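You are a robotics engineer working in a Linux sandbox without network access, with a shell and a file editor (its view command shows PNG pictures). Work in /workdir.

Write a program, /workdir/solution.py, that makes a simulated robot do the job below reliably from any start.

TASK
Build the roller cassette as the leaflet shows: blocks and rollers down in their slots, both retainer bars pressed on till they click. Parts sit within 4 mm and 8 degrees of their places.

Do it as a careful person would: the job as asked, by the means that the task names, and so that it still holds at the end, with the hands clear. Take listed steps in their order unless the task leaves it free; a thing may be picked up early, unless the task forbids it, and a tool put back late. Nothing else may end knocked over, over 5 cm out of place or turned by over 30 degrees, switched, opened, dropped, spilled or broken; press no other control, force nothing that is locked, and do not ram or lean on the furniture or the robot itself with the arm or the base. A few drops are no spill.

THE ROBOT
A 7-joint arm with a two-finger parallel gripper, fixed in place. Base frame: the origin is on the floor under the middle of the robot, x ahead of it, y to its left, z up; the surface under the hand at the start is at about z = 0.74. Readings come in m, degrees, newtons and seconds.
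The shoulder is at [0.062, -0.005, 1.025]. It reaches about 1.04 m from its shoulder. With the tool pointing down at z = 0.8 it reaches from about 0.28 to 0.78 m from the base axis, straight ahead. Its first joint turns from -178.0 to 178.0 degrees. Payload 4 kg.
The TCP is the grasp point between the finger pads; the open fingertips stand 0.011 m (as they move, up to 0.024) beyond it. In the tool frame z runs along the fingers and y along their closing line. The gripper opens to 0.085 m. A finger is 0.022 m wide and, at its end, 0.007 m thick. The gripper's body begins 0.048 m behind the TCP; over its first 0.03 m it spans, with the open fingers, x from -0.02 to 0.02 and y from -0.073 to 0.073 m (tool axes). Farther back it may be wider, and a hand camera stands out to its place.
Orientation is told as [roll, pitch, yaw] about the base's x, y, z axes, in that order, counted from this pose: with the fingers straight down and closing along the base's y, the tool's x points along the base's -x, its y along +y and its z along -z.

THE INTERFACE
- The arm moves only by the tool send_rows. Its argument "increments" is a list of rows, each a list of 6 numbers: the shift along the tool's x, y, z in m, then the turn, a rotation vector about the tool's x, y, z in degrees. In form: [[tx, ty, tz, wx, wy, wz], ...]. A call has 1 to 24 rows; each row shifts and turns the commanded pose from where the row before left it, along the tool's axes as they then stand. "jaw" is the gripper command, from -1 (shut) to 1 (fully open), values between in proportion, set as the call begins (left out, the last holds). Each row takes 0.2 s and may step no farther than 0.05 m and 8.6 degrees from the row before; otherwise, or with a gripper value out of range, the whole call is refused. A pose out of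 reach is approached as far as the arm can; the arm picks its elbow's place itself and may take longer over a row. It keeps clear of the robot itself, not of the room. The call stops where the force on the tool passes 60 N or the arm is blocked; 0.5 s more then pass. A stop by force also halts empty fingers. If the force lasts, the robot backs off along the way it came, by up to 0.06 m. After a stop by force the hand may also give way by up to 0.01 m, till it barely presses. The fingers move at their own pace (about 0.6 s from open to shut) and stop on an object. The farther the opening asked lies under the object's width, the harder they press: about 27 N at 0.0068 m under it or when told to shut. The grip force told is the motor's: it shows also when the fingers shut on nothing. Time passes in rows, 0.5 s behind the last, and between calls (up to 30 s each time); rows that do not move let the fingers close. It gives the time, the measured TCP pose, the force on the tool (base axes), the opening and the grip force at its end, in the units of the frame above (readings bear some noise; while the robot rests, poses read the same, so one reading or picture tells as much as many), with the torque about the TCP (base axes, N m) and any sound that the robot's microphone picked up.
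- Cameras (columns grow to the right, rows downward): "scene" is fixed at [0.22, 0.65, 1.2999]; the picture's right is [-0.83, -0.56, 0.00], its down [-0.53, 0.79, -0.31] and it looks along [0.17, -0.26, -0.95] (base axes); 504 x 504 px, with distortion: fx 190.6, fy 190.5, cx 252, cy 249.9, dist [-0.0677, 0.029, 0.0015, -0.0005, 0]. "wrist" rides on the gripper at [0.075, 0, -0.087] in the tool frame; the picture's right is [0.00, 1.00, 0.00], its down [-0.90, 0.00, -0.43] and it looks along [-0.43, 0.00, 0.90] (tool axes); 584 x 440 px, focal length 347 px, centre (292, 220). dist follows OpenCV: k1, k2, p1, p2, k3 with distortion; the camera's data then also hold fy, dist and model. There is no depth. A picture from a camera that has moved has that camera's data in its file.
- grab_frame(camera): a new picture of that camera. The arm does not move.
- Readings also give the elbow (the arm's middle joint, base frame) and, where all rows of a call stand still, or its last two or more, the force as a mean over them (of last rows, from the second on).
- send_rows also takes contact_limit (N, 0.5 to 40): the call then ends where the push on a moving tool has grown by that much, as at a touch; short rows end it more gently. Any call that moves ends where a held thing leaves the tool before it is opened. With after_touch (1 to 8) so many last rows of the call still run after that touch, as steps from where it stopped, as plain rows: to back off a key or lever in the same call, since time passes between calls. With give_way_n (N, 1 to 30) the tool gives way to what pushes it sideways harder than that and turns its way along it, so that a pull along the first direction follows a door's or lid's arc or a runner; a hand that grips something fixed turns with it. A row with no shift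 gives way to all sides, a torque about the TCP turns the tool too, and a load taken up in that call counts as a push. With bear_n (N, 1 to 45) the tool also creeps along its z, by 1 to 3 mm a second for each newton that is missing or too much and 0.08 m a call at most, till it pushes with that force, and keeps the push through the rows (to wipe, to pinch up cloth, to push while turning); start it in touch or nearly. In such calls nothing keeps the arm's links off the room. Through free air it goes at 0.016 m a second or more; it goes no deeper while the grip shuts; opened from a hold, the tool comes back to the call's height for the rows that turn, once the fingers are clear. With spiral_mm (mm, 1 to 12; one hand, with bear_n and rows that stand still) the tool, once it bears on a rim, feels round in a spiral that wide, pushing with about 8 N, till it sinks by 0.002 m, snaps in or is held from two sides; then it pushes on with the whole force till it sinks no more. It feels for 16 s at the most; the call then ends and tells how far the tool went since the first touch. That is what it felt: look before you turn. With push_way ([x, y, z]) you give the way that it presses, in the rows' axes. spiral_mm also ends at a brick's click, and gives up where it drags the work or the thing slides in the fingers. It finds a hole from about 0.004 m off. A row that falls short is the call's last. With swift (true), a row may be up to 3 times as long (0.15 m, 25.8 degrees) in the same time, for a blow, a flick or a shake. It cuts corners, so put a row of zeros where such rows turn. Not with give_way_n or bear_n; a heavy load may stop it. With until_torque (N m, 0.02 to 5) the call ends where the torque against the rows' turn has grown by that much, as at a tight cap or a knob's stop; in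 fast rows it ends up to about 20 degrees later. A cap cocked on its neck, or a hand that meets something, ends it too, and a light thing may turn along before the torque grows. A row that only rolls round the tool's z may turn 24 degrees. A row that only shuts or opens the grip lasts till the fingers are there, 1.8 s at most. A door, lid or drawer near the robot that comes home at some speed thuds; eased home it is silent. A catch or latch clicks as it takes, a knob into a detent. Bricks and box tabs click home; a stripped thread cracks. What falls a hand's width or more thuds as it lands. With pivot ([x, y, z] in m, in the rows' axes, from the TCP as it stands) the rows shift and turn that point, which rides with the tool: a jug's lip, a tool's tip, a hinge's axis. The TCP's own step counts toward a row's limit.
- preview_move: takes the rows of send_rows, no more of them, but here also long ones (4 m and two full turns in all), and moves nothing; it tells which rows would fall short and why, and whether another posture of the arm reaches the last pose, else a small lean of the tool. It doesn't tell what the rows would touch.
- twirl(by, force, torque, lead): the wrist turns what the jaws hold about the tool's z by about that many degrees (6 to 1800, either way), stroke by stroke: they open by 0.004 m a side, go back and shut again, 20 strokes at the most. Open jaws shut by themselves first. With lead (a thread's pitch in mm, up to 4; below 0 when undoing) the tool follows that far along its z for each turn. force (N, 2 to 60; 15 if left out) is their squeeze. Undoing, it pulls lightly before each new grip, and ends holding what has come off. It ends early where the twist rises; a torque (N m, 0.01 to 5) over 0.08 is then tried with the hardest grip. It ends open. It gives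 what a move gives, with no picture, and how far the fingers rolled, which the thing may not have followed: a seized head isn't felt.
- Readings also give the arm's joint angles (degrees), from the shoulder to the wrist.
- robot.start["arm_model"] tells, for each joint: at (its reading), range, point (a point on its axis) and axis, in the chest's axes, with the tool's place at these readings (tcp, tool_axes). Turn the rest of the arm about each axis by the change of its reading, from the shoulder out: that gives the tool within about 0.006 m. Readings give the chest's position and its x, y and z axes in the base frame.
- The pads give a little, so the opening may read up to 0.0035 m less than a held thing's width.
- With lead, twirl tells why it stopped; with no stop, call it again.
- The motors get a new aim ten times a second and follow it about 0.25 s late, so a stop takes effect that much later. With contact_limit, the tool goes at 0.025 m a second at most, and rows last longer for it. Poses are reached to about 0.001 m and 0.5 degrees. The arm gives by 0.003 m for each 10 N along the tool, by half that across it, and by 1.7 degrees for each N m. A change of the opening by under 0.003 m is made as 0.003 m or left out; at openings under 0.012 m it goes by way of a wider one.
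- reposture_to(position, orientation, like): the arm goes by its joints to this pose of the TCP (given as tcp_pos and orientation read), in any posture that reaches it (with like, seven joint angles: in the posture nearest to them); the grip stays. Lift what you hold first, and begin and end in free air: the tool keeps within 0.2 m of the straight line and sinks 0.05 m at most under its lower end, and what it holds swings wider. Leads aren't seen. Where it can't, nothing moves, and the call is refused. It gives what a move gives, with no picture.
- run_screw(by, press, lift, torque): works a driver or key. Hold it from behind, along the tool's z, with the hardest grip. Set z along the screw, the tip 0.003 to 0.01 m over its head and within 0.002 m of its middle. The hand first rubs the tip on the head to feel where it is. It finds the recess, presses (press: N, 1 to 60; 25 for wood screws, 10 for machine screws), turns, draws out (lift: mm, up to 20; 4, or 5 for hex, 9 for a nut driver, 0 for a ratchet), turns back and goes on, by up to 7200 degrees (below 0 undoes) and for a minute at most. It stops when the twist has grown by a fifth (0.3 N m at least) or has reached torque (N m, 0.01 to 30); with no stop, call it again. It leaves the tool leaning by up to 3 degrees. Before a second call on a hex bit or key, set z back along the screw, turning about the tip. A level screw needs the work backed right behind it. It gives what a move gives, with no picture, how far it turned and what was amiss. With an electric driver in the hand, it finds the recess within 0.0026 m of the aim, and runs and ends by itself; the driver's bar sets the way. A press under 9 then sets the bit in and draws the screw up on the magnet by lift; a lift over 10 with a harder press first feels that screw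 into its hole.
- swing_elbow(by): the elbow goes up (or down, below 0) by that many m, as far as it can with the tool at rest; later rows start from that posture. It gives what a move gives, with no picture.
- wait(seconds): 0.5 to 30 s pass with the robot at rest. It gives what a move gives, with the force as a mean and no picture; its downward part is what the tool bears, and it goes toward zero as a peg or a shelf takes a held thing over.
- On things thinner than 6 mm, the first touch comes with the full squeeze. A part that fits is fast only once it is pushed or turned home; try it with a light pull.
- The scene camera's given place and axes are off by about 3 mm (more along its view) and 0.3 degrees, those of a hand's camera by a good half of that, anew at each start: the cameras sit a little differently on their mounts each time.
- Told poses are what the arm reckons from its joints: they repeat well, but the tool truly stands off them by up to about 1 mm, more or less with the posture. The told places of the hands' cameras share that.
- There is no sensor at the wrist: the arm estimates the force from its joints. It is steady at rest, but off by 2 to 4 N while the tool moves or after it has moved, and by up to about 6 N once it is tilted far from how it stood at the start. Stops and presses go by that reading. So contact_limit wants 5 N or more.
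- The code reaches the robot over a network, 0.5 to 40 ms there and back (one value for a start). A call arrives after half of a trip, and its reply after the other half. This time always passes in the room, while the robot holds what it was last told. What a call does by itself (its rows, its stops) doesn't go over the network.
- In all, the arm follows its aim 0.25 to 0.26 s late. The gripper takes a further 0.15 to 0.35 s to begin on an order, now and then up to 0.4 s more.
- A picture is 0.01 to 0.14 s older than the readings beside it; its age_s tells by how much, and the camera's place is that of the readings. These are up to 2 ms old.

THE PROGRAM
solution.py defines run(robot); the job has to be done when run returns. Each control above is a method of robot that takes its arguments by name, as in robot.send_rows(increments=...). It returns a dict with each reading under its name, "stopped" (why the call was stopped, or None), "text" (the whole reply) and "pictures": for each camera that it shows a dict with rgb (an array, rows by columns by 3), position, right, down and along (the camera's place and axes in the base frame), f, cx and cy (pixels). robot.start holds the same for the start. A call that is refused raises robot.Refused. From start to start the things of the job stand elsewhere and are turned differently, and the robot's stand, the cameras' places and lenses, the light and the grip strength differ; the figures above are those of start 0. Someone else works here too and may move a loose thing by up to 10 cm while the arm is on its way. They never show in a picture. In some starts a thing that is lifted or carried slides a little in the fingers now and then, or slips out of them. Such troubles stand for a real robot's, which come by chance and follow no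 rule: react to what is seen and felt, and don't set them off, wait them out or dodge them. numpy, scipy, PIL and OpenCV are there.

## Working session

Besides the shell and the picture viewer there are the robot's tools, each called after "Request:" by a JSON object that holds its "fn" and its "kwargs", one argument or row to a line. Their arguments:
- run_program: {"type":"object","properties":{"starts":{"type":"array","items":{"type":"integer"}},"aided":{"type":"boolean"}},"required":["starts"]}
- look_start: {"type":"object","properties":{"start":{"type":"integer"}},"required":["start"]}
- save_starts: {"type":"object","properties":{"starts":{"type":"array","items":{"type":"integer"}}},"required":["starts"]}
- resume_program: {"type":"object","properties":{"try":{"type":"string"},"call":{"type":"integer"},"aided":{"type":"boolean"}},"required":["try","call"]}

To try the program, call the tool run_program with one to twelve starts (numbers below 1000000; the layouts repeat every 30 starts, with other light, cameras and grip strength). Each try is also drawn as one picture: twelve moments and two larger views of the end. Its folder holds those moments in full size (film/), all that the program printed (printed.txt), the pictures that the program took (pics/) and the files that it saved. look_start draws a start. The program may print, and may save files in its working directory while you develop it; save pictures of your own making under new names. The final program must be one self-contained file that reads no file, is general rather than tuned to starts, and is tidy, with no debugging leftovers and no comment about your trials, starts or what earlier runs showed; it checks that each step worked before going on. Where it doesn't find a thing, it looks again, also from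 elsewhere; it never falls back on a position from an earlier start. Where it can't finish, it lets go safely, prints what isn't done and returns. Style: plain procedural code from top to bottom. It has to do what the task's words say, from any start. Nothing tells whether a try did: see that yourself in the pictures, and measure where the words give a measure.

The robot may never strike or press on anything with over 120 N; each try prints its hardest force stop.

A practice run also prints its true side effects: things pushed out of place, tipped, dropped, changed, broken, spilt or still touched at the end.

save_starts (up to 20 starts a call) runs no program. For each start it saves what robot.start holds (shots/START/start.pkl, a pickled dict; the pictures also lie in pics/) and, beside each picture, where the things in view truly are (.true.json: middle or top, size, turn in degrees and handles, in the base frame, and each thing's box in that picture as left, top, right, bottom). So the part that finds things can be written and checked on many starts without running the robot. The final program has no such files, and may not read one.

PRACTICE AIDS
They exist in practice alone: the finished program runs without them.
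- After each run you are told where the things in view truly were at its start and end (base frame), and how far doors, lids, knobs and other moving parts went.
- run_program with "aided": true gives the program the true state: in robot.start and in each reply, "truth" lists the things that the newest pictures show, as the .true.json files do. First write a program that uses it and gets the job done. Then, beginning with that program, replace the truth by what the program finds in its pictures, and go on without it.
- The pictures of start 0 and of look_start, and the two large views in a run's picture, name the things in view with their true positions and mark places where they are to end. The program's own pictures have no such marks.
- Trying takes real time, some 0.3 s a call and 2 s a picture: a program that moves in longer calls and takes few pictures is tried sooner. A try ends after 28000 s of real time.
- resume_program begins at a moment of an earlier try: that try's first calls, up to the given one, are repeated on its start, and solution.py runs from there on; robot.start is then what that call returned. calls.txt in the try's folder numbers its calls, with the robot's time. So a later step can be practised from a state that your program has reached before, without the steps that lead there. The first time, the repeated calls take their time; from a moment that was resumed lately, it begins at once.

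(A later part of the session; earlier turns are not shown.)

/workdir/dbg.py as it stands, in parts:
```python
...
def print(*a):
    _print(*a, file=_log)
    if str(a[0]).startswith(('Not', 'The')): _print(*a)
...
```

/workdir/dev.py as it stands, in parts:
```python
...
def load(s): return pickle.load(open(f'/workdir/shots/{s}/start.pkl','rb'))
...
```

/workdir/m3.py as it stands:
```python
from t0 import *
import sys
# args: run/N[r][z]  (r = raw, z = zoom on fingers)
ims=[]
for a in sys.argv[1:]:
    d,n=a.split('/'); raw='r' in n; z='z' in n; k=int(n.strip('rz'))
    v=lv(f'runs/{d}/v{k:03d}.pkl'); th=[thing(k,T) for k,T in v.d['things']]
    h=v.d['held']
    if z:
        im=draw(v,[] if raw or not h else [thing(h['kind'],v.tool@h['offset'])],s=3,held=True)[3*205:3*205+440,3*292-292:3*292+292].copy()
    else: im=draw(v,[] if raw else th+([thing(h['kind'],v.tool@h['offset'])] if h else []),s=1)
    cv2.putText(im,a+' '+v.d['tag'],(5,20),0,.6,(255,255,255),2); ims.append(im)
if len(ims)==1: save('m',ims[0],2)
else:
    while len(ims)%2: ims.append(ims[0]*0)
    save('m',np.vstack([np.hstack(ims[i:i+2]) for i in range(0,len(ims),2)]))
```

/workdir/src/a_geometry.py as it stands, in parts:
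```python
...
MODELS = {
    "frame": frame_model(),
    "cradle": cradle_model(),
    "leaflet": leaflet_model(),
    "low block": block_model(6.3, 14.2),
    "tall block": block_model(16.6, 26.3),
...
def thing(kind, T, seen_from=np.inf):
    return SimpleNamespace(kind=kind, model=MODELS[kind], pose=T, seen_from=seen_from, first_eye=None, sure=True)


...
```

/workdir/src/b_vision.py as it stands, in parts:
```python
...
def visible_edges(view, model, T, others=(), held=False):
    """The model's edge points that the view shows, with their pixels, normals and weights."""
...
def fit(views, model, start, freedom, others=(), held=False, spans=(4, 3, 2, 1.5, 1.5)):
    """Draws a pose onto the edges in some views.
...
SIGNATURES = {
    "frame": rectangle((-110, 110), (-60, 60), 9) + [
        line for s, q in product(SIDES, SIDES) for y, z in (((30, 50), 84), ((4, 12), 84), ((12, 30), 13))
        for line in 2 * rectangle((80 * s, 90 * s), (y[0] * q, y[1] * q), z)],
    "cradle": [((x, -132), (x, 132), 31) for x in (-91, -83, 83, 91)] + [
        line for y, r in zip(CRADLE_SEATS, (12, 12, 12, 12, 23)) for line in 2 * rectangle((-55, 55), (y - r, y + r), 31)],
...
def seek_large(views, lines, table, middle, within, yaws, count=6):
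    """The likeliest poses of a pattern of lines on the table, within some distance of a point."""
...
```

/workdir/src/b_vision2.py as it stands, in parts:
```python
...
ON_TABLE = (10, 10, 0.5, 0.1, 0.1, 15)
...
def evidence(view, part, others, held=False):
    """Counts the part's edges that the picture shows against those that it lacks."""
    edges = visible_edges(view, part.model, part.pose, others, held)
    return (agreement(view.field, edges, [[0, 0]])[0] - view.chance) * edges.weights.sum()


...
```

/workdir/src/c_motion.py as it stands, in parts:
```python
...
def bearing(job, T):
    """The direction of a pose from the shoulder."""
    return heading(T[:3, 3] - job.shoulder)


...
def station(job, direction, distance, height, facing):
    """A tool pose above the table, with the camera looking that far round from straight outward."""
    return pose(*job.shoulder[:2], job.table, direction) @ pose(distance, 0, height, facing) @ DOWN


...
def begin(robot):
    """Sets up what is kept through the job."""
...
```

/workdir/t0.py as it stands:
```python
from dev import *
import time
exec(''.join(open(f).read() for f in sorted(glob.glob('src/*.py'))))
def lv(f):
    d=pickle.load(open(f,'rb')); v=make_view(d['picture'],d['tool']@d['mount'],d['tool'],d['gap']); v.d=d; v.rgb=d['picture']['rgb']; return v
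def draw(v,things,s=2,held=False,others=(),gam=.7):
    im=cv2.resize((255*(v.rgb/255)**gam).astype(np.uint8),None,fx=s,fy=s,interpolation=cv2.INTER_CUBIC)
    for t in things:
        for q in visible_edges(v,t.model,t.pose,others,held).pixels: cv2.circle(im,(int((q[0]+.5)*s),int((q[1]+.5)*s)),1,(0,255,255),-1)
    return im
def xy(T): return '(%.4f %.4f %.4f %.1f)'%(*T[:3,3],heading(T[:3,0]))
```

Request:
{"fn": "run_program", "kwargs": {
  "starts": [133,40,41,42,43,44,45,46,47,48,49,50]
}}

```text
start 133: the program ran to its end; ended at 897 s after 574 calls; force stops 0; side effects: none; picture: runs/025_start133/film.png
truly, at the start (base frame, m): cassette frame middle [0.363, 0.341, 0.787], turned -125.0 degrees; low bearing block middle [0.846, 0.011, 0.747], turned -100.0 degrees; low bearing block middle [0.441, 0.093, 0.747], turned 141.0 degrees; low bearing block middle [0.36, 0.171, 0.747], turned -24.0 degrees; low bearing block middle [0.587, -0.011, 0.747], turned 39.0 degrees; tall bearing block middle [0.646, 0.283, 0.753], turned 159.0 degrees; tall bearing block middle [0.465, 0.15, 0.753], turned -147.0 degrees; tall bearing block middle [0.54, 0.29, 0.753], turned -13.0 degrees; tall bearing block middle [0.586, 0.074, 0.753], turned -39.0 degrees; metal roller middle [0.166, 0.426, 0.77], turned -33.0 degrees; rubber roller middle [0.193, 0.468, 0.77], turned -33.0 degrees; metal roller middle [0.221, 0.51, 0.77], turned -33.0 degrees; rubber roller middle [0.248, 0.552, 0.77], turned -33.0 degrees; adhesive roll middle [0.281, 0.602, 0.77], turned -33.0 degrees; retainer bar middle [0.562, 0.406, 0.749], turned -95.0 degrees; retainer bar middle [0.683, 0.212, 0.749], turned 87.0 degrees
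truly, at the end (base frame, m): cassette frame middle [0.363, 0.341, 0.787], turned -125.0 degrees; low bearing block middle [0.395, 0.424, 0.761], turned -125.0 degrees; low bearing block middle [0.429, 0.399, 0.761], turned 55.0 degrees; tall bearing block middle [0.43, 0.399, 0.782], turned -125.0 degrees; tall bearing block middle [0.297, 0.284, 0.782], turned -125.0 degrees; tall bearing block middle [0.332, 0.26, 0.782], turned 55.0 degrees; tall bearing block middle [0.395, 0.424, 0.782], turned 55.0 degrees; metal roller middle [0.381, 0.33, 0.764], turned -125.0 degrees; rubber roller middle [0.381, 0.328, 0.789], turned -125.0 degrees; metal roller middle [0.346, 0.353, 0.764], turned -125.0 degrees; rubber roller middle [0.346, 0.354, 0.789], turned -125.0 degrees; adhesive roll middle [0.363, 0.341, 0.815], turned -125.0 degrees; retainer bar middle [0.315, 0.272, 0.835], turned -125.0 degrees; retainer bar middle [0.412, 0.411, 0.835], turned 55.0 degrees; roller cradle middle [0.226, 0.518, 0.756], turned -33.0 degrees; leaflet middle [0.646, 0.604, 0.873], turned -51.0 degrees
The cassette is built.

start 40: the program ran to its end; ended at 1424 s after 446 calls; force stops 0; side effects: none; picture: runs/025_start40/film.png
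truly, at the start (base frame, m): cassette frame middle [0.271, 0.432, 0.787], turned -59.0 degrees; low bearing block middle [0.095, 0.444, 0.747], turned 132.0 degrees; low bearing block middle [0.534, 0.488, 0.747], turned 159.0 degrees; low bearing block middle [0.428, 0.22, 0.747], turned 75.0 degrees; low bearing block middle [0.441, 0.295, 0.747], turned 127.0 degrees; tall bearing block middle [0.637, 0.346, 0.753], turned 88.0 degrees; tall bearing block middle [0.56, 0.181, 0.753], turned -177.0 degrees; tall bearing block middle [0.438, 0.493, 0.753], turned 98.0 degrees; tall bearing block middle [0.631, 0.408, 0.753], turned -164.0 degrees; metal roller middle [0.002, 0.642, 0.77], turned -54.0 degrees; rubber roller middle [0.042, 0.672, 0.77], turned -54.0 degrees; metal roller middle [0.082, 0.702, 0.77], turned -54.0 degrees; rubber roller middle [0.123, 0.731, 0.77], turned -54.0 degrees; adhesive roll middle [0.171, 0.767, 0.77], turned -54.0 degrees; retainer bar middle [0.321, 0.62, 0.749], turned 125.0 degrees; retainer bar middle [0.518, 0.334, 0.749], turned -34.0 degrees
truly, at the end (base frame, m): cassette frame middle [0.271, 0.432, 0.787], turned -59.0 degrees; low bearing block middle [0.333, 0.37, 0.761], turned 121.0 degrees; low bearing block middle [0.297, 0.348, 0.761], turned 120.0 degrees; tall bearing block middle [0.637, 0.346, 0.753], turned 88.0 degrees; tall bearing block middle [0.56, 0.181, 0.753], turned -177.0 degrees; tall bearing block middle [0.438, 0.493, 0.753], turned 98.0 degrees; tall bearing block middle [0.631, 0.408, 0.753], turned -164.0 degrees; metal roller middle [0.002, 0.642, 0.77], turned -54.0 degrees; rubber roller middle [0.042, 0.672, 0.77], turned -54.0 degrees; metal roller middle [0.082, 0.702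, 0.77], turned -54.0 degrees; rubber roller middle [0.123, 0.731, 0.77], turned -54.0 degrees; adhesive roll middle [0.171, 0.767, 0.77], turned -54.0 degrees; retainer bar middle [0.321, 0.62, 0.749], turned 125.0 degrees; retainer bar middle [0.518, 0.334, 0.749], turned -34.0 degrees
Not finished: a metal roller was not found. Still to be fitted: metal roller, metal roller, tall block, tall block, tall block, tall block, rubber roller, rubber roller, adhesive roll, retainer bar, retainer bar.

start 41: the program ran to its end; ended at 853 s after 527 calls; force stops 0; side effects: none; picture: runs/025_start41/film.png
truly, at the start (base frame, m): cassette frame middle [0.3, 0.29, 0.787], turned -77.0 degrees; low bearing block middle [0.406, 0.384, 0.747], turned -36.0 degrees; low bearing block middle [0.545, 0.292, 0.747], turned 67.0 degrees; low bearing block middle [0.582, 0.149, 0.747], turned -137.0 degrees; low bearing block middle [0.622, -0.044, 0.747], turned 111.0 degrees; tall bearing block middle [0.688, 0.148, 0.753], turned -89.0 degrees; tall bearing block middle [0.448, 0.08, 0.753], turned -173.0 degrees; tall bearing block middle [0.566, 0.055, 0.753], turned 154.0 degrees; tall bearing block middle [0.634, 0.257, 0.753], turned 167.0 degrees; metal roller middle [0.085, 0.491, 0.77], turned -43.0 degrees; rubber roller middle [0.119, 0.527, 0.77], turned -43.0 degrees; metal roller middle [0.153, 0.564, 0.77], turned -43.0 degrees; rubber roller middle [0.187, 0.601, 0.77], turned -43.0 degrees; adhesive roll middle [0.228, 0.645, 0.77], turned -43.0 degrees; retainer bar middle [0.533, 0.385, 0.749], turned 159.0 degrees; retainer bar middle [0.719, 0.222, 0.749], turned 6.0 degrees
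truly, at the end (base frame, m): cassette frame middle [0.3, 0.29, 0.787], turned -77.0 degrees; low bearing block middle [0.302, 0.378, 0.761], turned -77.0 degrees; low bearing block middle [0.261, 0.369, 0.761], turned 103.0 degrees; tall bearing block middle [0.26, 0.369, 0.782], turned -77.0 degrees; tall bearing block middle [0.34, 0.212, 0.782], turned 103.0 degrees; tall bearing block middle [0.302, 0.378, 0.782], turned 103.0 degrees; metal roller middle [0.321, 0.295, 0.764], turned -77.0 degrees; rubber roller middle [0.321, 0.295, 0.789], turned -77.0 degrees; metal roller middle [0.279, 0.285, 0.764], turned -77.0 degrees; rubber roller middle [0.279, 0.284, 0.789], turned -77.0 degrees; adhesive roll middle [0.3, 0.29, 0.815], turned -77.0 degrees; retainer bar middle [0.319, 0.207, 0.835], turned 103.0 degrees; retainer bar middle [0.281, 0.373, 0.835], turned -77.0 degrees; roller cradle middle [0.159, 0.571, 0.756], turned -43.0 degrees; leaflet middle [0.62, 0.575, 0.873], turned -47.0 degrees
The cassette is built.

start 42: the program ran to its end; ended at 808 s after 549 calls; force stops 0; side effects: none; picture: runs/025_start42/film.png
truly, at the start (base frame, m): cassette frame middle [0.312, 0.511, 0.787], turned -43.0 degrees; low bearing block middle [0.454, 0.437, 0.747], turned -96.0 degrees; low bearing block middle [0.496, 0.129, 0.747], turned 109.0 degrees; low bearing block middle [0.339, 0.227, 0.747], turned 64.0 degrees; low bearing block middle [0.234, 0.301, 0.747], turned 60.0 degrees; tall bearing block middle [0.525, 0.329, 0.753], turned -50.0 degrees; tall bearing block middle [0.507, 0.223, 0.753], turned 177.0 degrees; tall bearing block middle [0.424, 0.296, 0.753], turned -174.0 degrees; tall bearing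 block middle [0.408, 0.589, 0.753], turned -91.0 degrees; metal roller middle [-0.008, 0.611, 0.77], turned -45.0 degrees; rubber roller middle [0.027, 0.647, 0.77], turned -45.0 degrees; metal roller middle [0.062, 0.682, 0.77], turned -45.0 degrees; rubber roller middle [0.097, 0.718, 0.77], turned -45.0 degrees; adhesive roll middle [0.139, 0.76, 0.77], turned -45.0 degrees; retainer bar middle [0.291, 0.378, 0.749], turned 30.0 degrees; retainer bar middle [0.413, 0.208, 0.749], turned -140.0 degrees
truly, at the end (base frame, m): cassette frame middle [0.312, 0.511, 0.787], turned -43.0 degrees; low bearing block middle [0.235, 0.554, 0.761], turned 137.0 degrees; low bearing block middle [0.264, 0.585, 0.761], turned 137.0 degrees; tall bearing block middle [0.264, 0.585, 0.782], turned -43.0 degrees; tall bearing block middle [0.235, 0.554, 0.782], turned 137.0 degrees; metal roller middle [0.297, 0.496, 0.764], turned -43.0 degrees; rubber roller middle [0.297, 0.495, 0.789], turned -43.0 degrees; metal roller middle [0.326, 0.527, 0.764], turned -43.0 degrees; rubber roller middle [0.327, 0.527, 0.789], turned -43.0 degrees; adhesive roll middle [0.311, 0.512, 0.815], turned -43.0 degrees; retainer bar middle [0.374, 0.454, 0.835], turned -43.0 degrees; retainer bar middle [0.249, 0.569, 0.835], turned -43.0 degrees; roller cradle middle [0.068, 0.688, 0.756], turned -45.0 degrees; leaflet middle [0.481, 0.746, 0.873], turned -54.0 degrees
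The cassette is built.

start 43: the program ran to its end; ended at 808 s after 529 calls; force stops 0; side effects: none; picture: runs/025_start43/film.png
truly, at the start (base frame, m): cassette frame middle [0.363, 0.341, 0.787], turned -125.0 degrees; low bearing block middle [0.846, 0.011, 0.747], turned -100.0 degrees; low bearing block middle [0.441, 0.093, 0.747], turned 141.0 degrees; low bearing block middle [0.36, 0.171, 0.747], turned -24.0 degrees; low bearing block middle [0.587, -0.011, 0.747], turned 39.0 degrees; tall bearing block middle [0.646, 0.283, 0.753], turned 159.0 degrees; tall bearing block middle [0.465, 0.15, 0.753], turned -147.0 degrees; tall bearing block middle [0.54, 0.29, 0.753], turned -13.0 degrees; tall bearing block middle [0.586, 0.074, 0.753], turned -39.0 degrees; metal roller middle [0.166, 0.426, 0.77], turned -33.0 degrees; rubber roller middle [0.193, 0.468, 0.77], turned -33.0 degrees; metal roller middle [0.221, 0.51, 0.77], turned -33.0 degrees; rubber roller middle [0.248, 0.552, 0.77], turned -33.0 degrees; adhesive roll middle [0.281, 0.602, 0.77], turned -33.0 degrees; retainer bar middle [0.562, 0.406, 0.749], turned -95.0 degrees; retainer bar middle [0.683, 0.212, 0.749], turned 87.0 degrees
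truly, at the end (base frame, m): cassette frame middle [0.363, 0.341, 0.787], turned -125.0 degrees; low bearing block middle [0.395, 0.424, 0.761], turned -125.0 degrees; low bearing block middle [0.429, 0.399, 0.761], turned 55.0 degrees; tall bearing block middle [0.43, 0.399, 0.782], turned -125.0 degrees; tall bearing block middle [0.395, 0.424, 0.782], turned 55.0 degrees; metal roller middle [0.38, 0.33, 0.764], turned -125.0 degrees; rubber roller middle [0.381, 0.328, 0.789], turned -125.0 degrees; metal roller middle [0.346, 0.354, 0.764], turned -125.0 degrees; rubber roller middle [0.345, 0.353, 0.789], turned -125.0 degrees; adhesive roll middle [0.363, 0.341, 0.815], turned -125.0 degrees; retainer bar middle [0.315, 0.272, 0.835], turned -125.0 degrees; retainer bar middle [0.412, 0.411, 0.835], turned 55.0 degrees; roller cradle middle [0.226, 0.518, 0.756], turned -33.0 degrees; leaflet middle [0.646, 0.604, 0.873], turned -51.0 degrees
The cassette is built.

start 44: the program ran to its end; ended at 956 s after 577 calls; force stops 0; side effects: none; picture: runs/025_start44/film.png
truly, at the start (base frame, m): cassette frame middle [0.506, 0.293, 0.787], turned 131.0 degrees; low bearing block middle [0.422, 0.052, 0.747], turned -27.0 degrees; low bearing block middle [0.717, 0.158, 0.747], turned -1.0 degrees; low bearing block middle [0.755, 0.193, 0.747], turned -84.0 degrees; low bearing block middle [0.686, -0.054, 0.747], turned -119.0 degrees; tall bearing block middle [0.375, 0.169, 0.753], turned -18.0 degrees; tall bearing block middle [0.647, 0.337, 0.753], turned 45.0 degrees; tall bearing block middle [0.515, 0.078, 0.753], turned -122.0 degrees; tall bearing block middle [0.451, 0.132, 0.753], turned -68.0 degrees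; metal roller middle [0.104, 0.423, 0.77], turned -66.0 degrees; rubber roller middle [0.149, 0.444, 0.77], turned -66.0 degrees; metal roller middle [0.195, 0.464, 0.77], turned -66.0 degrees; rubber roller middle [0.24, 0.485, 0.77], turned -66.0 degrees; adhesive roll middle [0.295, 0.51, 0.77], turned -66.0 degrees; retainer bar middle [0.337, 0.306, 0.749], turned 48.0 degrees; retainer bar middle [0.648, 0.182, 0.749], turned -78.0 degrees
truly, at the end (base frame, m): cassette frame middle [0.506, 0.293, 0.787], turned 131.0 degrees; low bearing block middle [0.467, 0.371, 0.761], turned -49.0 degrees; low bearing block middle [0.435, 0.344, 0.761], turned -49.0 degrees; tall bearing block middle [0.435, 0.344, 0.782], turned 131.0 degrees; tall bearing block middle [0.467, 0.371, 0.782], turned -49.0 degrees; metal roller middle [0.49, 0.279, 0.764], turned 130.0 degrees; rubber roller middle [0.489, 0.279, 0.789], turned 131.0 degrees; rubber roller middle [0.524, 0.306, 0.789], turned -49.0 degrees; adhesive roll middle [0.506, 0.293, 0.815], turned -49.0 degrees; retainer bar middle [0.562, 0.228, 0.835], turned -49.0 degrees; retainer bar middle [0.451, 0.357, 0.835], turned -50.0 degrees; leaflet middle [0.663, 0.524, 0.873], turned -47.0 degrees; roller cradle middle [0.203, 0.468, 0.756], turned -66.0 degrees
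The cassette is built.

start 45: the program ran to its end; ended at 775 s after 533 calls; force stops 0; side effects: none; picture: runs/025_start45/film.png
truly, at the start (base frame, m): cassette frame middle [0.473, 0.391, 0.787], turned 134.0 degrees; low bearing block middle [0.213, 0.328, 0.747], turned -65.0 degrees; low bearing block middle [0.542, 0.26, 0.747], turned 25.0 degrees; low bearing block middle [0.324, 0.332, 0.747], turned 109.0 degrees; low bearing block middle [0.39, 0.193, 0.747], turned 33.0 degrees; tall bearing block middle [0.461, 0.205, 0.753], turned -160.0 degrees; tall bearing block middle [0.595, 0.291, 0.753], turned -122.0 degrees; tall bearing block middle [0.636, 0.381, 0.753], turned -71.0 degrees; tall bearing block middle [0.361, 0.288, 0.753], turned -134.0 degrees; metal roller middle [0.169, 0.494, 0.77], turned -31.0 degrees; rubber roller middle [0.194, 0.537, 0.77], turned -31.0 degrees; metal roller middle [0.22, 0.58, 0.77], turned -31.0 degrees; rubber roller middle [0.246, 0.622, 0.77], turned -31.0 degrees; adhesive roll middle [0.277, 0.674, 0.77], turned -31.0 degrees; retainer bar middle [0.778, 0.258, 0.749], turned 47.0 degrees; retainer bar middle [0.718, 0.158, 0.749], turned -85.0 degrees
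truly, at the end (base frame, m): cassette frame middle [0.473, 0.391, 0.787], turned 134.0 degrees; low bearing block middle [0.398, 0.438, 0.761], turned -46.0 degrees; low bearing block middle [0.429, 0.467, 0.761], turned -46.0 degrees; tall bearing block middle [0.398, 0.437, 0.782], turned 134.0 degrees; tall bearing block middle [0.428, 0.467, 0.782], turned -46.0 degrees; metal roller middle [0.457, 0.377, 0.764], turned -46.0 degrees; rubber roller middle [0.489, 0.407, 0.789], turned -46.0 degrees; metal roller middle [0.488, 0.408, 0.764], turned -46.0 degrees; rubber roller middle [0.457, 0.376, 0.789], turned -46.0 degrees; adhesive roll middle [0.473, 0.392, 0.815], turned -46.0 degrees; retainer bar middle [0.413, 0.452, 0.835], turned 134.0 degrees; leaflet middle [0.657, 0.601, 0.873], turned -37.0 degrees; roller cradle middle [0.225, 0.588, 0.756], turned -31.0 degrees
The cassette is built.

start 46: the program ran to its end; ended at 799 s after 517 calls; force stops 0; side effects: none; picture: runs/025_start46/film.png
truly, at the start (base frame, m): cassette frame middle [0.312, 0.35, 0.787], turned -7.0 degrees; low bearing block middle [0.63, 0.17, 0.747], turned 57.0 degrees; low bearing block middle [0.739, 0.243, 0.747], turned -141.0 degrees; low bearing block middle [0.538, 0.361, 0.747], turned -28.0 degrees; low bearing block middle [0.456, 0.279, 0.747], turned 134.0 degrees; tall bearing block middle [0.583, 0.297, 0.753], turned 69.0 degrees; tall bearing block middle [0.393, 0.163, 0.753], turned -161.0 degrees; tall bearing block middle [0.428, 0.131, 0.753], turned -111.0 degrees; tall bearing block middle [0.542, 0.09, 0.753], turned 31.0 degrees; metal roller middle [0.095, 0.529, 0.77], turned -37.0 degrees; rubber roller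 middle [0.125, 0.569, 0.77], turned -37.0 degrees; metal roller middle [0.155, 0.609, 0.77], turned -37.0 degrees; rubber roller middle [0.185, 0.648, 0.77], turned -37.0 degrees; adhesive roll middle [0.221, 0.696, 0.77], turned -37.0 degrees; retainer bar middle [0.502, 0.216, 0.749], turned 162.0 degrees; retainer bar middle [0.461, 0.458, 0.749], turned -180.0 degrees
truly, at the end (base frame, m): cassette frame middle [0.312, 0.35, 0.787], turned -7.0 degrees; low bearing block middle [0.23, 0.382, 0.761], turned 173.0 degrees; low bearing block middle [0.225, 0.339, 0.761], turned 173.0 degrees; tall bearing block middle [0.23, 0.382, 0.782], turned 173.0 degrees; tall bearing block middle [0.225, 0.339, 0.782], turned -7.0 degrees; metal roller middle [0.314, 0.371, 0.764], turned 173.0 degrees; rubber roller middle [0.314, 0.372, 0.789], turned 173.0 degrees; metal roller middle [0.309, 0.329, 0.764], turned 173.0 degrees; rubber roller middle [0.309, 0.328, 0.789], turned 173.0 degrees; adhesive roll middle [0.313, 0.35, 0.815], turned 173.0 degrees; retainer bar middle [0.227, 0.36, 0.835], turned 173.0 degrees; retainer bar middle [0.396, 0.34, 0.835], turned 173.0 degrees; roller cradle middle [0.161, 0.616, 0.756], turned -37.0 degrees; leaflet middle [0.557, 0.621, 0.873], turned -38.0 degrees
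The cassette is built.

start 47: the program ran to its end; ended at 799 s after 505 calls; force stops 0; side effects: none; picture: runs/025_start47/film.png
truly, at the start (base frame, m): cassette frame middle [0.33, 0.431, 0.787], turned -143.0 degrees; low bearing block middle [0.475, 0.225, 0.747], turned -134.0 degrees; low bearing block middle [0.794, 0.086, 0.747], turned 154.0 degrees; low bearing block middle [0.572, 0.143, 0.747], turned 93.0 degrees; low bearing block middle [0.588, 0.302, 0.747], turned 164.0 degrees; tall bearing block middle [0.516, 0.373, 0.753], turned 121.0 degrees; tall bearing block middle [0.532, 0.464, 0.753], turned 129.0 degrees; tall bearing block middle [0.412, 0.323, 0.753], turned -166.0 degrees; tall bearing block middle [0.593, 0.379, 0.753], turned -53.0 degrees; metal roller middle [0.141, 0.532, 0.77], turned -40.0 degrees; rubber roller middle [0.173, 0.571, 0.77], turned -40.0 degrees; metal roller middle [0.205, 0.609, 0.77], turned -40.0 degrees; rubber roller middle [0.237, 0.647, 0.77], turned -40.0 degrees; adhesive roll middle [0.276, 0.693, 0.77], turned -40.0 degrees; retainer bar middle [0.674, 0.205, 0.749], turned 173.0 degrees; retainer bar middle [0.632, 0.052, 0.749], turned -41.0 degrees
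truly, at the end (base frame, m): cassette frame middle [0.33, 0.431, 0.787], turned -142.0 degrees; low bearing block middle [0.385, 0.499, 0.761], turned -143.0 degrees; low bearing block middle [0.411, 0.466, 0.761], turned -143.0 degrees; tall bearing block middle [0.25, 0.396, 0.782], turned -142.0 degrees; tall bearing block middle [0.411, 0.465, 0.782], turned -142.0 degrees; tall bearing block middle [0.276, 0.362, 0.782], turned -142.0 degrees; tall bearing block middle [0.385, 0.499, 0.782], turned 38.0 degrees; metal roller middle [0.343, 0.414, 0.764], turned -143.0 degrees; rubber roller middle [0.344, 0.414, 0.789], turned -142.0 degrees; metal roller middle [0.318, 0.447, 0.764], turned -142.0 degrees; rubber roller middle [0.317, 0.448, 0.789], turned -142.0 degrees; adhesive roll middle [0.331, 0.431, 0.815], turned -142.0 degrees; retainer bar middle [0.263, 0.379, 0.835], turned -142.0 degrees; retainer bar middle [0.398, 0.482, 0.835], turned 38.0 degrees; leaflet middle [0.672, 0.527, 0.873], turned -41.0 degrees; roller cradle middle [0.211, 0.616, 0.756], turned -40.0 degrees
The cassette is built.

start 48: the program ran to its end; ended at 752 s after 522 calls; force stops 0; side effects: none; picture: runs/025_start48/film.png
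truly, at the start (base frame, m): cassette frame middle [0.542, 0.107, 0.787], turned 48.0 degrees; low bearing block middle [0.396, -0.083, 0.747], turned 160.0 degrees; low bearing block middle [0.59, -0.073, 0.747], turned -115.0 degrees; low bearing block middle [0.356, -0.289, 0.747], turned -56.0 degrees; low bearing block middle [0.554, -0.234, 0.747], turned -42.0 degrees; tall bearing block middle [0.537, -0.17, 0.753], turned -31.0 degrees; tall bearing block middle [0.502, -0.26, 0.753], turned -119.0 degrees; tall bearing block middle [0.414, -0.177, 0.753], turned -112.0 degrees; tall bearing block middle [0.377, -0.367, 0.753], turned -28.0 degrees; metal roller middle [0.405, 0.437, 0.77], turned -112.0 degrees; rubber roller middle [0.451, 0.419, 0.77], turned -112.0 degrees; metal roller middle [0.498, 0.4, 0.77], turned -112.0 degrees; rubber roller middle [0.544, 0.382, 0.77], turned -112.0 degrees; adhesive roll middle [0.6, 0.36, 0.77], turned -112.0 degrees; retainer bar middle [0.484, -0.09, 0.749], turned 59.0 degrees; retainer bar middle [0.525, -0.338, 0.749], turned -112.0 degrees
truly, at the end (base frame, m): cassette frame middle [0.542, 0.107, 0.787], turned 48.0 degrees; low bearing block middle [0.584, 0.184, 0.761], turned -132.0 degrees; low bearing block middle [0.615, 0.156, 0.761], turned 48.0 degrees; tall bearing block middle [0.615, 0.155, 0.782], turned -132.0 degrees; tall bearing block middle [0.584, 0.184, 0.782], turned 48.0 degrees; metal roller middle [0.527, 0.12, 0.764], turned -132.0 degrees; rubber roller middle [0.526, 0.122, 0.789], turned -132.0 degrees; metal roller middle [0.558, 0.093, 0.764], turned -132.0 degrees; rubber roller middle [0.559, 0.093, 0.789], turned -132.0 degrees; adhesive roll middle [0.543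, 0.108, 0.815], turned -132.0 degrees; retainer bar middle [0.485, 0.044, 0.835], turned 48.0 degrees; retainer bar middle [0.6, 0.17, 0.835], turned -132.0 degrees; leaflet middle [0.83, 0.188, 0.873], turned -102.0 degrees; roller cradle middle [0.507, 0.397, 0.756], turned -112.0 degrees
The cassette is built.

start 49: the program ran to its end; ended at 870 s after 589 calls; force stops 0; side effects: none; picture: runs/025_start49/film.png
truly, at the start (base frame, m): cassette frame middle [0.495, 0.438, 0.787], turned 138.0 degrees; low bearing block middle [0.564, 0.233, 0.747], turned 116.0 degrees; low bearing block middle [0.515, 0.09, 0.747], turned 52.0 degrees; low bearing block middle [0.567, 0.106, 0.747], turned -69.0 degrees; low bearing block middle [0.46, 0.203, 0.747], turned 156.0 degrees; tall bearing block middle [0.657, 0.417, 0.753], turned 130.0 degrees; tall bearing block middle [0.361, 0.349, 0.753], turned 13.0 degrees; tall bearing block middle [0.403, 0.269, 0.753], turned -95.0 degrees; tall bearing block middle [0.55, 0.29, 0.753], turned -134.0 degrees; metal roller middle [0.184, 0.517, 0.77], turned -50.0 degrees; rubber roller middle [0.222, 0.549, 0.77], turned -50.0 degrees; metal roller middle [0.26, 0.581, 0.77], turned -50.0 degrees; rubber roller middle [0.298, 0.614, 0.77], turned -50.0 degrees; adhesive roll middle [0.344, 0.652, 0.77], turned -50.0 degrees; retainer bar middle [0.826, 0.08, 0.749], turned 92.0 degrees; retainer bar middle [0.622, 0.327, 0.749], turned 162.0 degrees
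truly, at the end (base frame, m): cassette frame middle [0.495, 0.438, 0.787], turned 138.0 degrees; low bearing block middle [0.418, 0.479, 0.761], turned 138.0 degrees; low bearing block middle [0.446, 0.511, 0.761], turned -42.0 degrees; tall bearing block middle [0.447, 0.511, 0.782], turned 138.0 degrees; tall bearing block middle [0.544, 0.365, 0.782], turned -42.0 degrees; tall bearing block middle [0.418, 0.479, 0.782], turned -42.0 degrees; metal roller middle [0.481, 0.422, 0.764], turned -42.0 degrees; rubber roller middle [0.481, 0.421, 0.789], turned -42.0 degrees; metal roller middle [0.51, 0.454, 0.764], turned -42.0 degrees; rubber roller middle [0.51, 0.454, 0.789], turned -42.0 degrees; adhesive roll middle [0.495, 0.438, 0.815], turned -42.0 degrees; retainer bar middle [0.432, 0.495, 0.835], turned 138.0 degrees; retainer bar middle [0.559, 0.381, 0.835], turned 138.0 degrees; leaflet middle [0.636, 0.648, 0.873], turned -43.0 degrees; roller cradle middle [0.268, 0.587, 0.756], turned -50.0 degrees
The cassette is built.

start 50: the program ran to its end; ended at 911 s after 571 calls; force stops 0; side effects: none; picture: runs/025_start50/film.png
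truly, at the start (base frame, m): cassette frame middle [0.374, 0.37, 0.787], turned -40.0 degrees; low bearing block middle [0.415, 0.19, 0.747], turned 135.0 degrees; low bearing block middle [0.447, 0.153, 0.747], turned 109.0 degrees; low bearing block middle [0.527, 0.214, 0.747], turned 10.0 degrees; low bearing block middle [0.652, 0.031, 0.747], turned -41.0 degrees; tall bearing block middle [0.623, 0.115, 0.753], turned 55.0 degrees; tall bearing block middle [0.689, 0.069, 0.753], turned 118.0 degrees; tall bearing block middle [0.473, 0.244, 0.753], turned -99.0 degrees; tall bearing block middle [0.567, 0.011, 0.753], turned -60.0 degrees; metal roller middle [0.104, 0.468, 0.77], turned -48.0 degrees; rubber roller middle [0.141, 0.502, 0.77], turned -48.0 degrees; metal roller middle [0.178, 0.536, 0.77], turned -48.0 degrees; rubber roller middle [0.215, 0.569, 0.77], turned -48.0 degrees; adhesive roll middle [0.259, 0.61, 0.77], turned -48.0 degrees; retainer bar middle [0.549, 0.064, 0.749], turned 132.0 degrees; retainer bar middle [0.591, 0.334, 0.749], turned 54.0 degrees
truly, at the end (base frame, m): cassette frame middle [0.374, 0.37, 0.787], turned -40.0 degrees; low bearing block middle [0.322, 0.441, 0.761], turned 140.0 degrees; low bearing block middle [0.296, 0.409, 0.761], turned -40.0 degrees; tall bearing block middle [0.295, 0.409, 0.782], turned 140.0 degrees; tall bearing block middle [0.453, 0.332, 0.782], turned -40.0 degrees; tall bearing block middle [0.322, 0.441, 0.782], turned -40.0 degrees; metal roller middle [0.361, 0.354, 0.764], turned -40.0 degrees; rubber roller middle [0.36, 0.354, 0.789], turned -40.0 degrees; metal roller middle [0.388, 0.387, 0.764], turned -40.0 degrees; rubber roller middle [0.388, 0.386, 0.789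], turned -40.0 degrees; adhesive roll middle [0.374, 0.37, 0.815], turned -40.0 degrees; retainer bar middle [0.309, 0.425, 0.835], turned 140.0 degrees; retainer bar middle [0.439, 0.316, 0.835], turned 140.0 degrees; roller cradle middle [0.185, 0.542, 0.756], turned -48.0 degrees; leaflet middle [0.516, 0.619, 0.873], turned -44.0 degrees
The cassette is built.
```

```bash
cd /workdir; grep -n "roller\|cradle\|LARGE\|SEARCH\|roll " runs/025_start40/log.txt | cut -c1-160 | head -50; head -12 runs/025_start40/log.txt | cut -c1-150
```

```text
21:   cradle (0.0954 0.7096 0.7385 y126.8) inf
23:   rubber roller (0.1422 0.7446 0.7685 y126.8) 0.25
24:   rubber roller (0.0622 0.6847 0.7685 y126.8) 0.25
25:   metal roller (0.1022 0.7147 0.7685 y126.8) 0.25
26:   metal roller (0.1823 0.7746 0.7685 y126.8) 0.25
27:   adhesive roll (0.0142 0.6487 0.7685 y126.8) 0.25
115: take metal roller (0.1022 0.7147 0.7685 y126.8) up1.0 r0.716 ax1 p0 r0 tw40
117:    GONE metal roller (0.1022 0.7147 0.7685 y126.8)
119: SEARCH metal roller 2 1
153:    FALLEN metal roller (0.4723 0.6646 0.8150 y131.2) [0.4723 0.6646 0.8150] up1.0 q0.49 ev56
154: SEARCH done
156: take metal roller (0.1848 0.7690 0.7684 y125.9) up1.0 r0.779 ax1 p15 r0 tw52
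158:    GONE metal roller (0.1848 0.7690 0.7684 y125.9)
160: SEARCH metal roller 2 1
166:    LARGE MOVED cradle [-0.3 -0.3 0.0 0.0 0.0 -0.3]
225:Not finished: a metal roller was not found. Still to be fitted: metal roller, metal roller, tall block, tall block, tall block, tall block, rubber roller, r
  look v001 find_mount t=0 J [31 9 -11 91 2 81 137] dev-10
calibrate q0.97 [0.8 -1.6 0.0 -0.0 0.0 -0.0]
  look v002 survey t=14 J [95 38 -24 52 15 93 81] dev-10
  look v003 survey t=18 J [73 37 -18 52 10 93 84] dev-8
  look v004 survey t=22 J [50 36 -13 52 8 92 86] dev-6
  look v005 survey t=26 J [28 36 -5 52 3 92 88] dev-2
  look v006 survey t=30 J [24 37 -14 52 8 92 125] dev-6
  look v007 survey t=34 J [38 37 -16 52 10 93 114] dev-7
  look v008 survey t=37 J [58 38 -23 52 13 93 123] dev-10
    NEW low block (0.0939 0.4435 0.7385 y131.7) up1.0 q0.52
    NEW tall block (0.4378 0.4924 0.7385 y98.2) up1.0 q0.48
    NEW retainer bar (0.3192 0.6207 0.7385 y126.5) up1.0 q0.66
```

```bash
cd /workdir && sed -n 113,166p runs/025_start40/log.txt | cut -c1-130 | grep -v note_fallen | head -50; cat > t39.py <<'E'
from t0 import *
vs=[lv('runs/025_start40/v%03d.pkl'%k) for k in range(2,9)]
table=.7385
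for T in seek_large(vs,SIGNATURES['cradle'],table,np.array([.2,.5]),.5,np.arange(0,360,2)):
    view=max(vs,key=lambda view: visible_edges(view,MODELS['cradle'],T).weights.sum())
    U=fit([view],MODELS['cradle'],T,ON_TABLE,(),spans=(6,5,4,3,2,1.5,1.5))
    print(xy(T),xy(U),[k for k,v in enumerate(vs) if v is view],'%.0f'%evidence(view,thing('cradle',U),()))
E
python t39.py | head; python m3.py 025_start40/2r 025_start40/3r 025_start40/8r 025_start40/25
```

```text
    sits=1 low block q0.44 d[0.1 -0.1 0.2 -0.0 0.0 -0.2]
 plan 0.9s seat
 take metal roller (0.1022 0.7147 0.7685 y126.8) up1.0 r0.716 ax1 p0 r0 tw40
  look v025 take t=244 J [85 73 -10 16 9 91 39] dev-1
    GONE metal roller (0.1022 0.7147 0.7685 y126.8)
 TAKE FAILED
 SEARCH metal roller 2 1
  look v026 look_round t=251 J [76 46 -25 58 18 79 80] dev-11
  look v027 look_round t=260 J [94 44 17 58 -12 79 -82] dev8
  look v028 look_round t=293 J [93 43 18 50 -12 88 -84] dev7
  look v029 look_round t=301 J [77 44 -22 49 15 88 82] dev-9
  look v030 look_round t=335 J [73 37 -22 73 13 72 81] dev-12
  look v031 look_round t=343 J [96 36 21 74 -12 72 -80] dev11
  look v032 look_round t=377 J [102 43 13 49 -9 89 -63] dev5
  look v033 look_round t=385 J [87 45 -25 47 17 90 104] dev-9
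  look v034 look_round t=420 J [65 44 -14 47 10 90 89] dev-6
  look v035 look_round t=429 J [79 43 22 48 -15 91 -79] dev8
  look v036 look_round t=462 J [91 43 19 41 -13 97 -76] dev7
  look v037 look_round t=471 J [78 45 -17 39 12 98 92] dev-6
  look v038 look_round t=504 J [66 29 -33 76 16 80 142] dev-20
  look v039 look_round t=512 J [90 25 6 77 -3 78 -23] dev4
  look v040 look_round t=547 J [78 43 26 61 -18 79 -79] dev12
  look v041 look_round t=556 J [59 43 -15 60 10 78 84] dev-7
  look v042 look_round t=590 J [66 44 -19 40 13 97 93] dev-6
  look v043 look_round t=598 J [77 43 16 41 -11 97 -75] dev5
  look v044 look_round t=632 J [93 18 30 96 -10 68 -123] dev22
  look v045 look_round t=640 J [68 18 -4 95 1 68 46] dev-3
  look v046 look_round t=670 J [58 43 -6 40 4 96 84] dev-2
  look v047 look_round t=678 J [70 44 28 42 -19 98 -86] dev10
    FALLEN metal roller (0.4723 0.6646 0.8150 y131.2) [0.4723 0.6646 0.8150] up1.0 q0.49 ev56
 SEARCH done
 plan 20.5s seat
 take metal roller (0.1848 0.7690 0.7684 y125.9) up1.0 r0.779 ax1 p15 r0 tw52
  look v048 take t=721 J [73 72 -12 22 0 78 50] dev-2
    GONE metal roller (0.1848 0.7690 0.7684 y125.9)
 TAKE FAILED
 SEARCH metal roller 2 1
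  look v049 look_round t=728 J [72 45 -20 54 14 83 82] dev-9
  look v050 look_round t=737 J [89 44 19 55 -13 83 -83] dev8
  look v051 look_round t=770 J [93 43 19 50 -13 88 -82] dev8
  look v052 look_round t=778 J [78 44 -21 49 14 89 83] dev-8
    LARGE MOVED cradle [-0.3 -0.3 0.0 0.0 0.0 -0.3]
(0.0880 0.7065 0.7385 -54.0) (0.0886 0.7044 0.7400 -53.2) [1] 157
(0.0740 0.6960 0.7385 126.0) (0.0750 0.6944 0.7396 126.9) [1] 88
(0.0950 0.7065 0.7385 130.0) (0.0965 0.7078 0.7388 128.9) [1] 18
(0.0915 0.6960 0.7385 -60.0) (0.0927 0.6973 0.7384 -59.1) [1] -25
(0.0950 0.7030 0.7385 -46.0) (0.0935 0.7018 0.7384 -48.1) [0] -53
(0.0705 0.6785 0.7385 -62.0) (0.0686 0.6792 0.7384 -62.0) [1] -45
```

View /workdir/tmp/m.png

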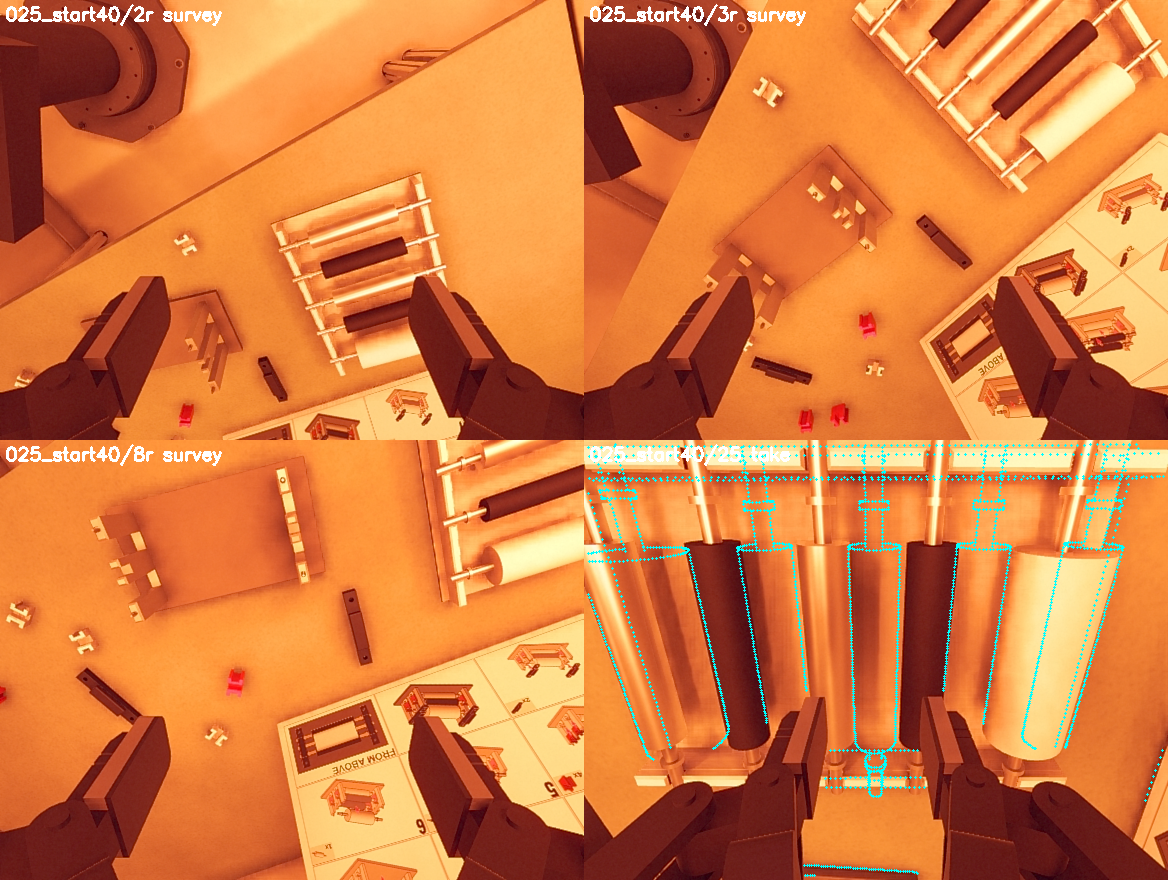

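```bash
cd /workdir && cat > t39.py <<'E'
from t0 import *
class R: pass
vs=[lv('runs/025_start40/v%03d.pkl'%k) for k in range(2,9)]
table=.7385
r=R(); r.start=load(10); job=begin(r)
middle=station(job,bearing(job,vs[0].tool)-18-20,.5,0,0)[:2,3]
for T in seek_large(vs,SIGNATURES['cradle'],table,middle,.5,np.arange(0,360,2),10):
    view=max(vs,key=lambda view: visible_edges(view,MODELS['cradle'],T).weights.sum())
    U=fit([view],MODELS['cradle'],T,ON_TABLE,(),spans=(6,5,4,3,2,1.5,1.5))
    print(xy(T),xy(U),[k for k,v in enumerate(vs) if v is view],'%.0f'%evidence(view,thing('cradle',U),()))
E
python t39.py | head; ls runs | tr '\n' ' ' | cut -c1-2500; du -sh runs
```

```text
(0.0865 0.7071 0.7385 -52.0) (0.0878 0.7067 0.7381 -51.7) [1] 11
(0.0935 0.7106 0.7385 126.0) (0.0954 0.7096 0.7396 126.8) [1] 78
(0.0725 0.6931 0.7385 124.0) (0.0741 0.6929 0.7384 126.0) [1] 69
(0.0900 0.6966 0.7385 -60.0) (0.0917 0.6987 0.7382 -59.4) [1] -38
(0.0690 0.6791 0.7385 -62.0) (0.0676 0.6797 0.7385 -61.5) [1] -38
(0.0970 0.7001 0.7385 -44.0) (0.0991 0.7031 0.7386 -45.2) [1] -31
(0.0655 0.6756 0.7385 134.0) (0.0647 0.6772 0.7386 133.4) [0] -106
(0.1040 0.7001 0.7385 136.0) (0.1038 0.7029 0.7383 135.2) [1] -46
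(0.0585 0.6791 0.7385 114.0) (0.0590 0.6806 0.7384 114.2) [0] -98
(0.0935 0.7001 0.7385 -68.0) (0.0944 0.7014 0.7383 -67.8) [1] -103
011_start1 011_start10 011_start11 011_start2 011_start3 011_start4 011_start7 011_start9 012_start12 012_start13 012_start14 012_start15 012_start16 012_start18 013_start17 013_start19 013_start20 013_start21 014_start22 014_start23 014_start24 014_start25 014_start26 014_start28 015_start24 015_start25 015_start26 015_start28 015_start29 015_start5 016_start24 016_start25 016_start26 016_start28 016_start5 016_start6 017_start30 017_start31 017_start32 017_start33 017_start34 017_start35 017_start36 017_start37 017_start38 017_start39 024_start121 024_start133 024_start145 024_start31 024_start33 024_start35 025_start133 025_start40 025_start41 025_start42 025_start43 025_start44 025_start45 025_start46 025_start47 025_start48 025_start49 025_start50 
5.2G	runs
```

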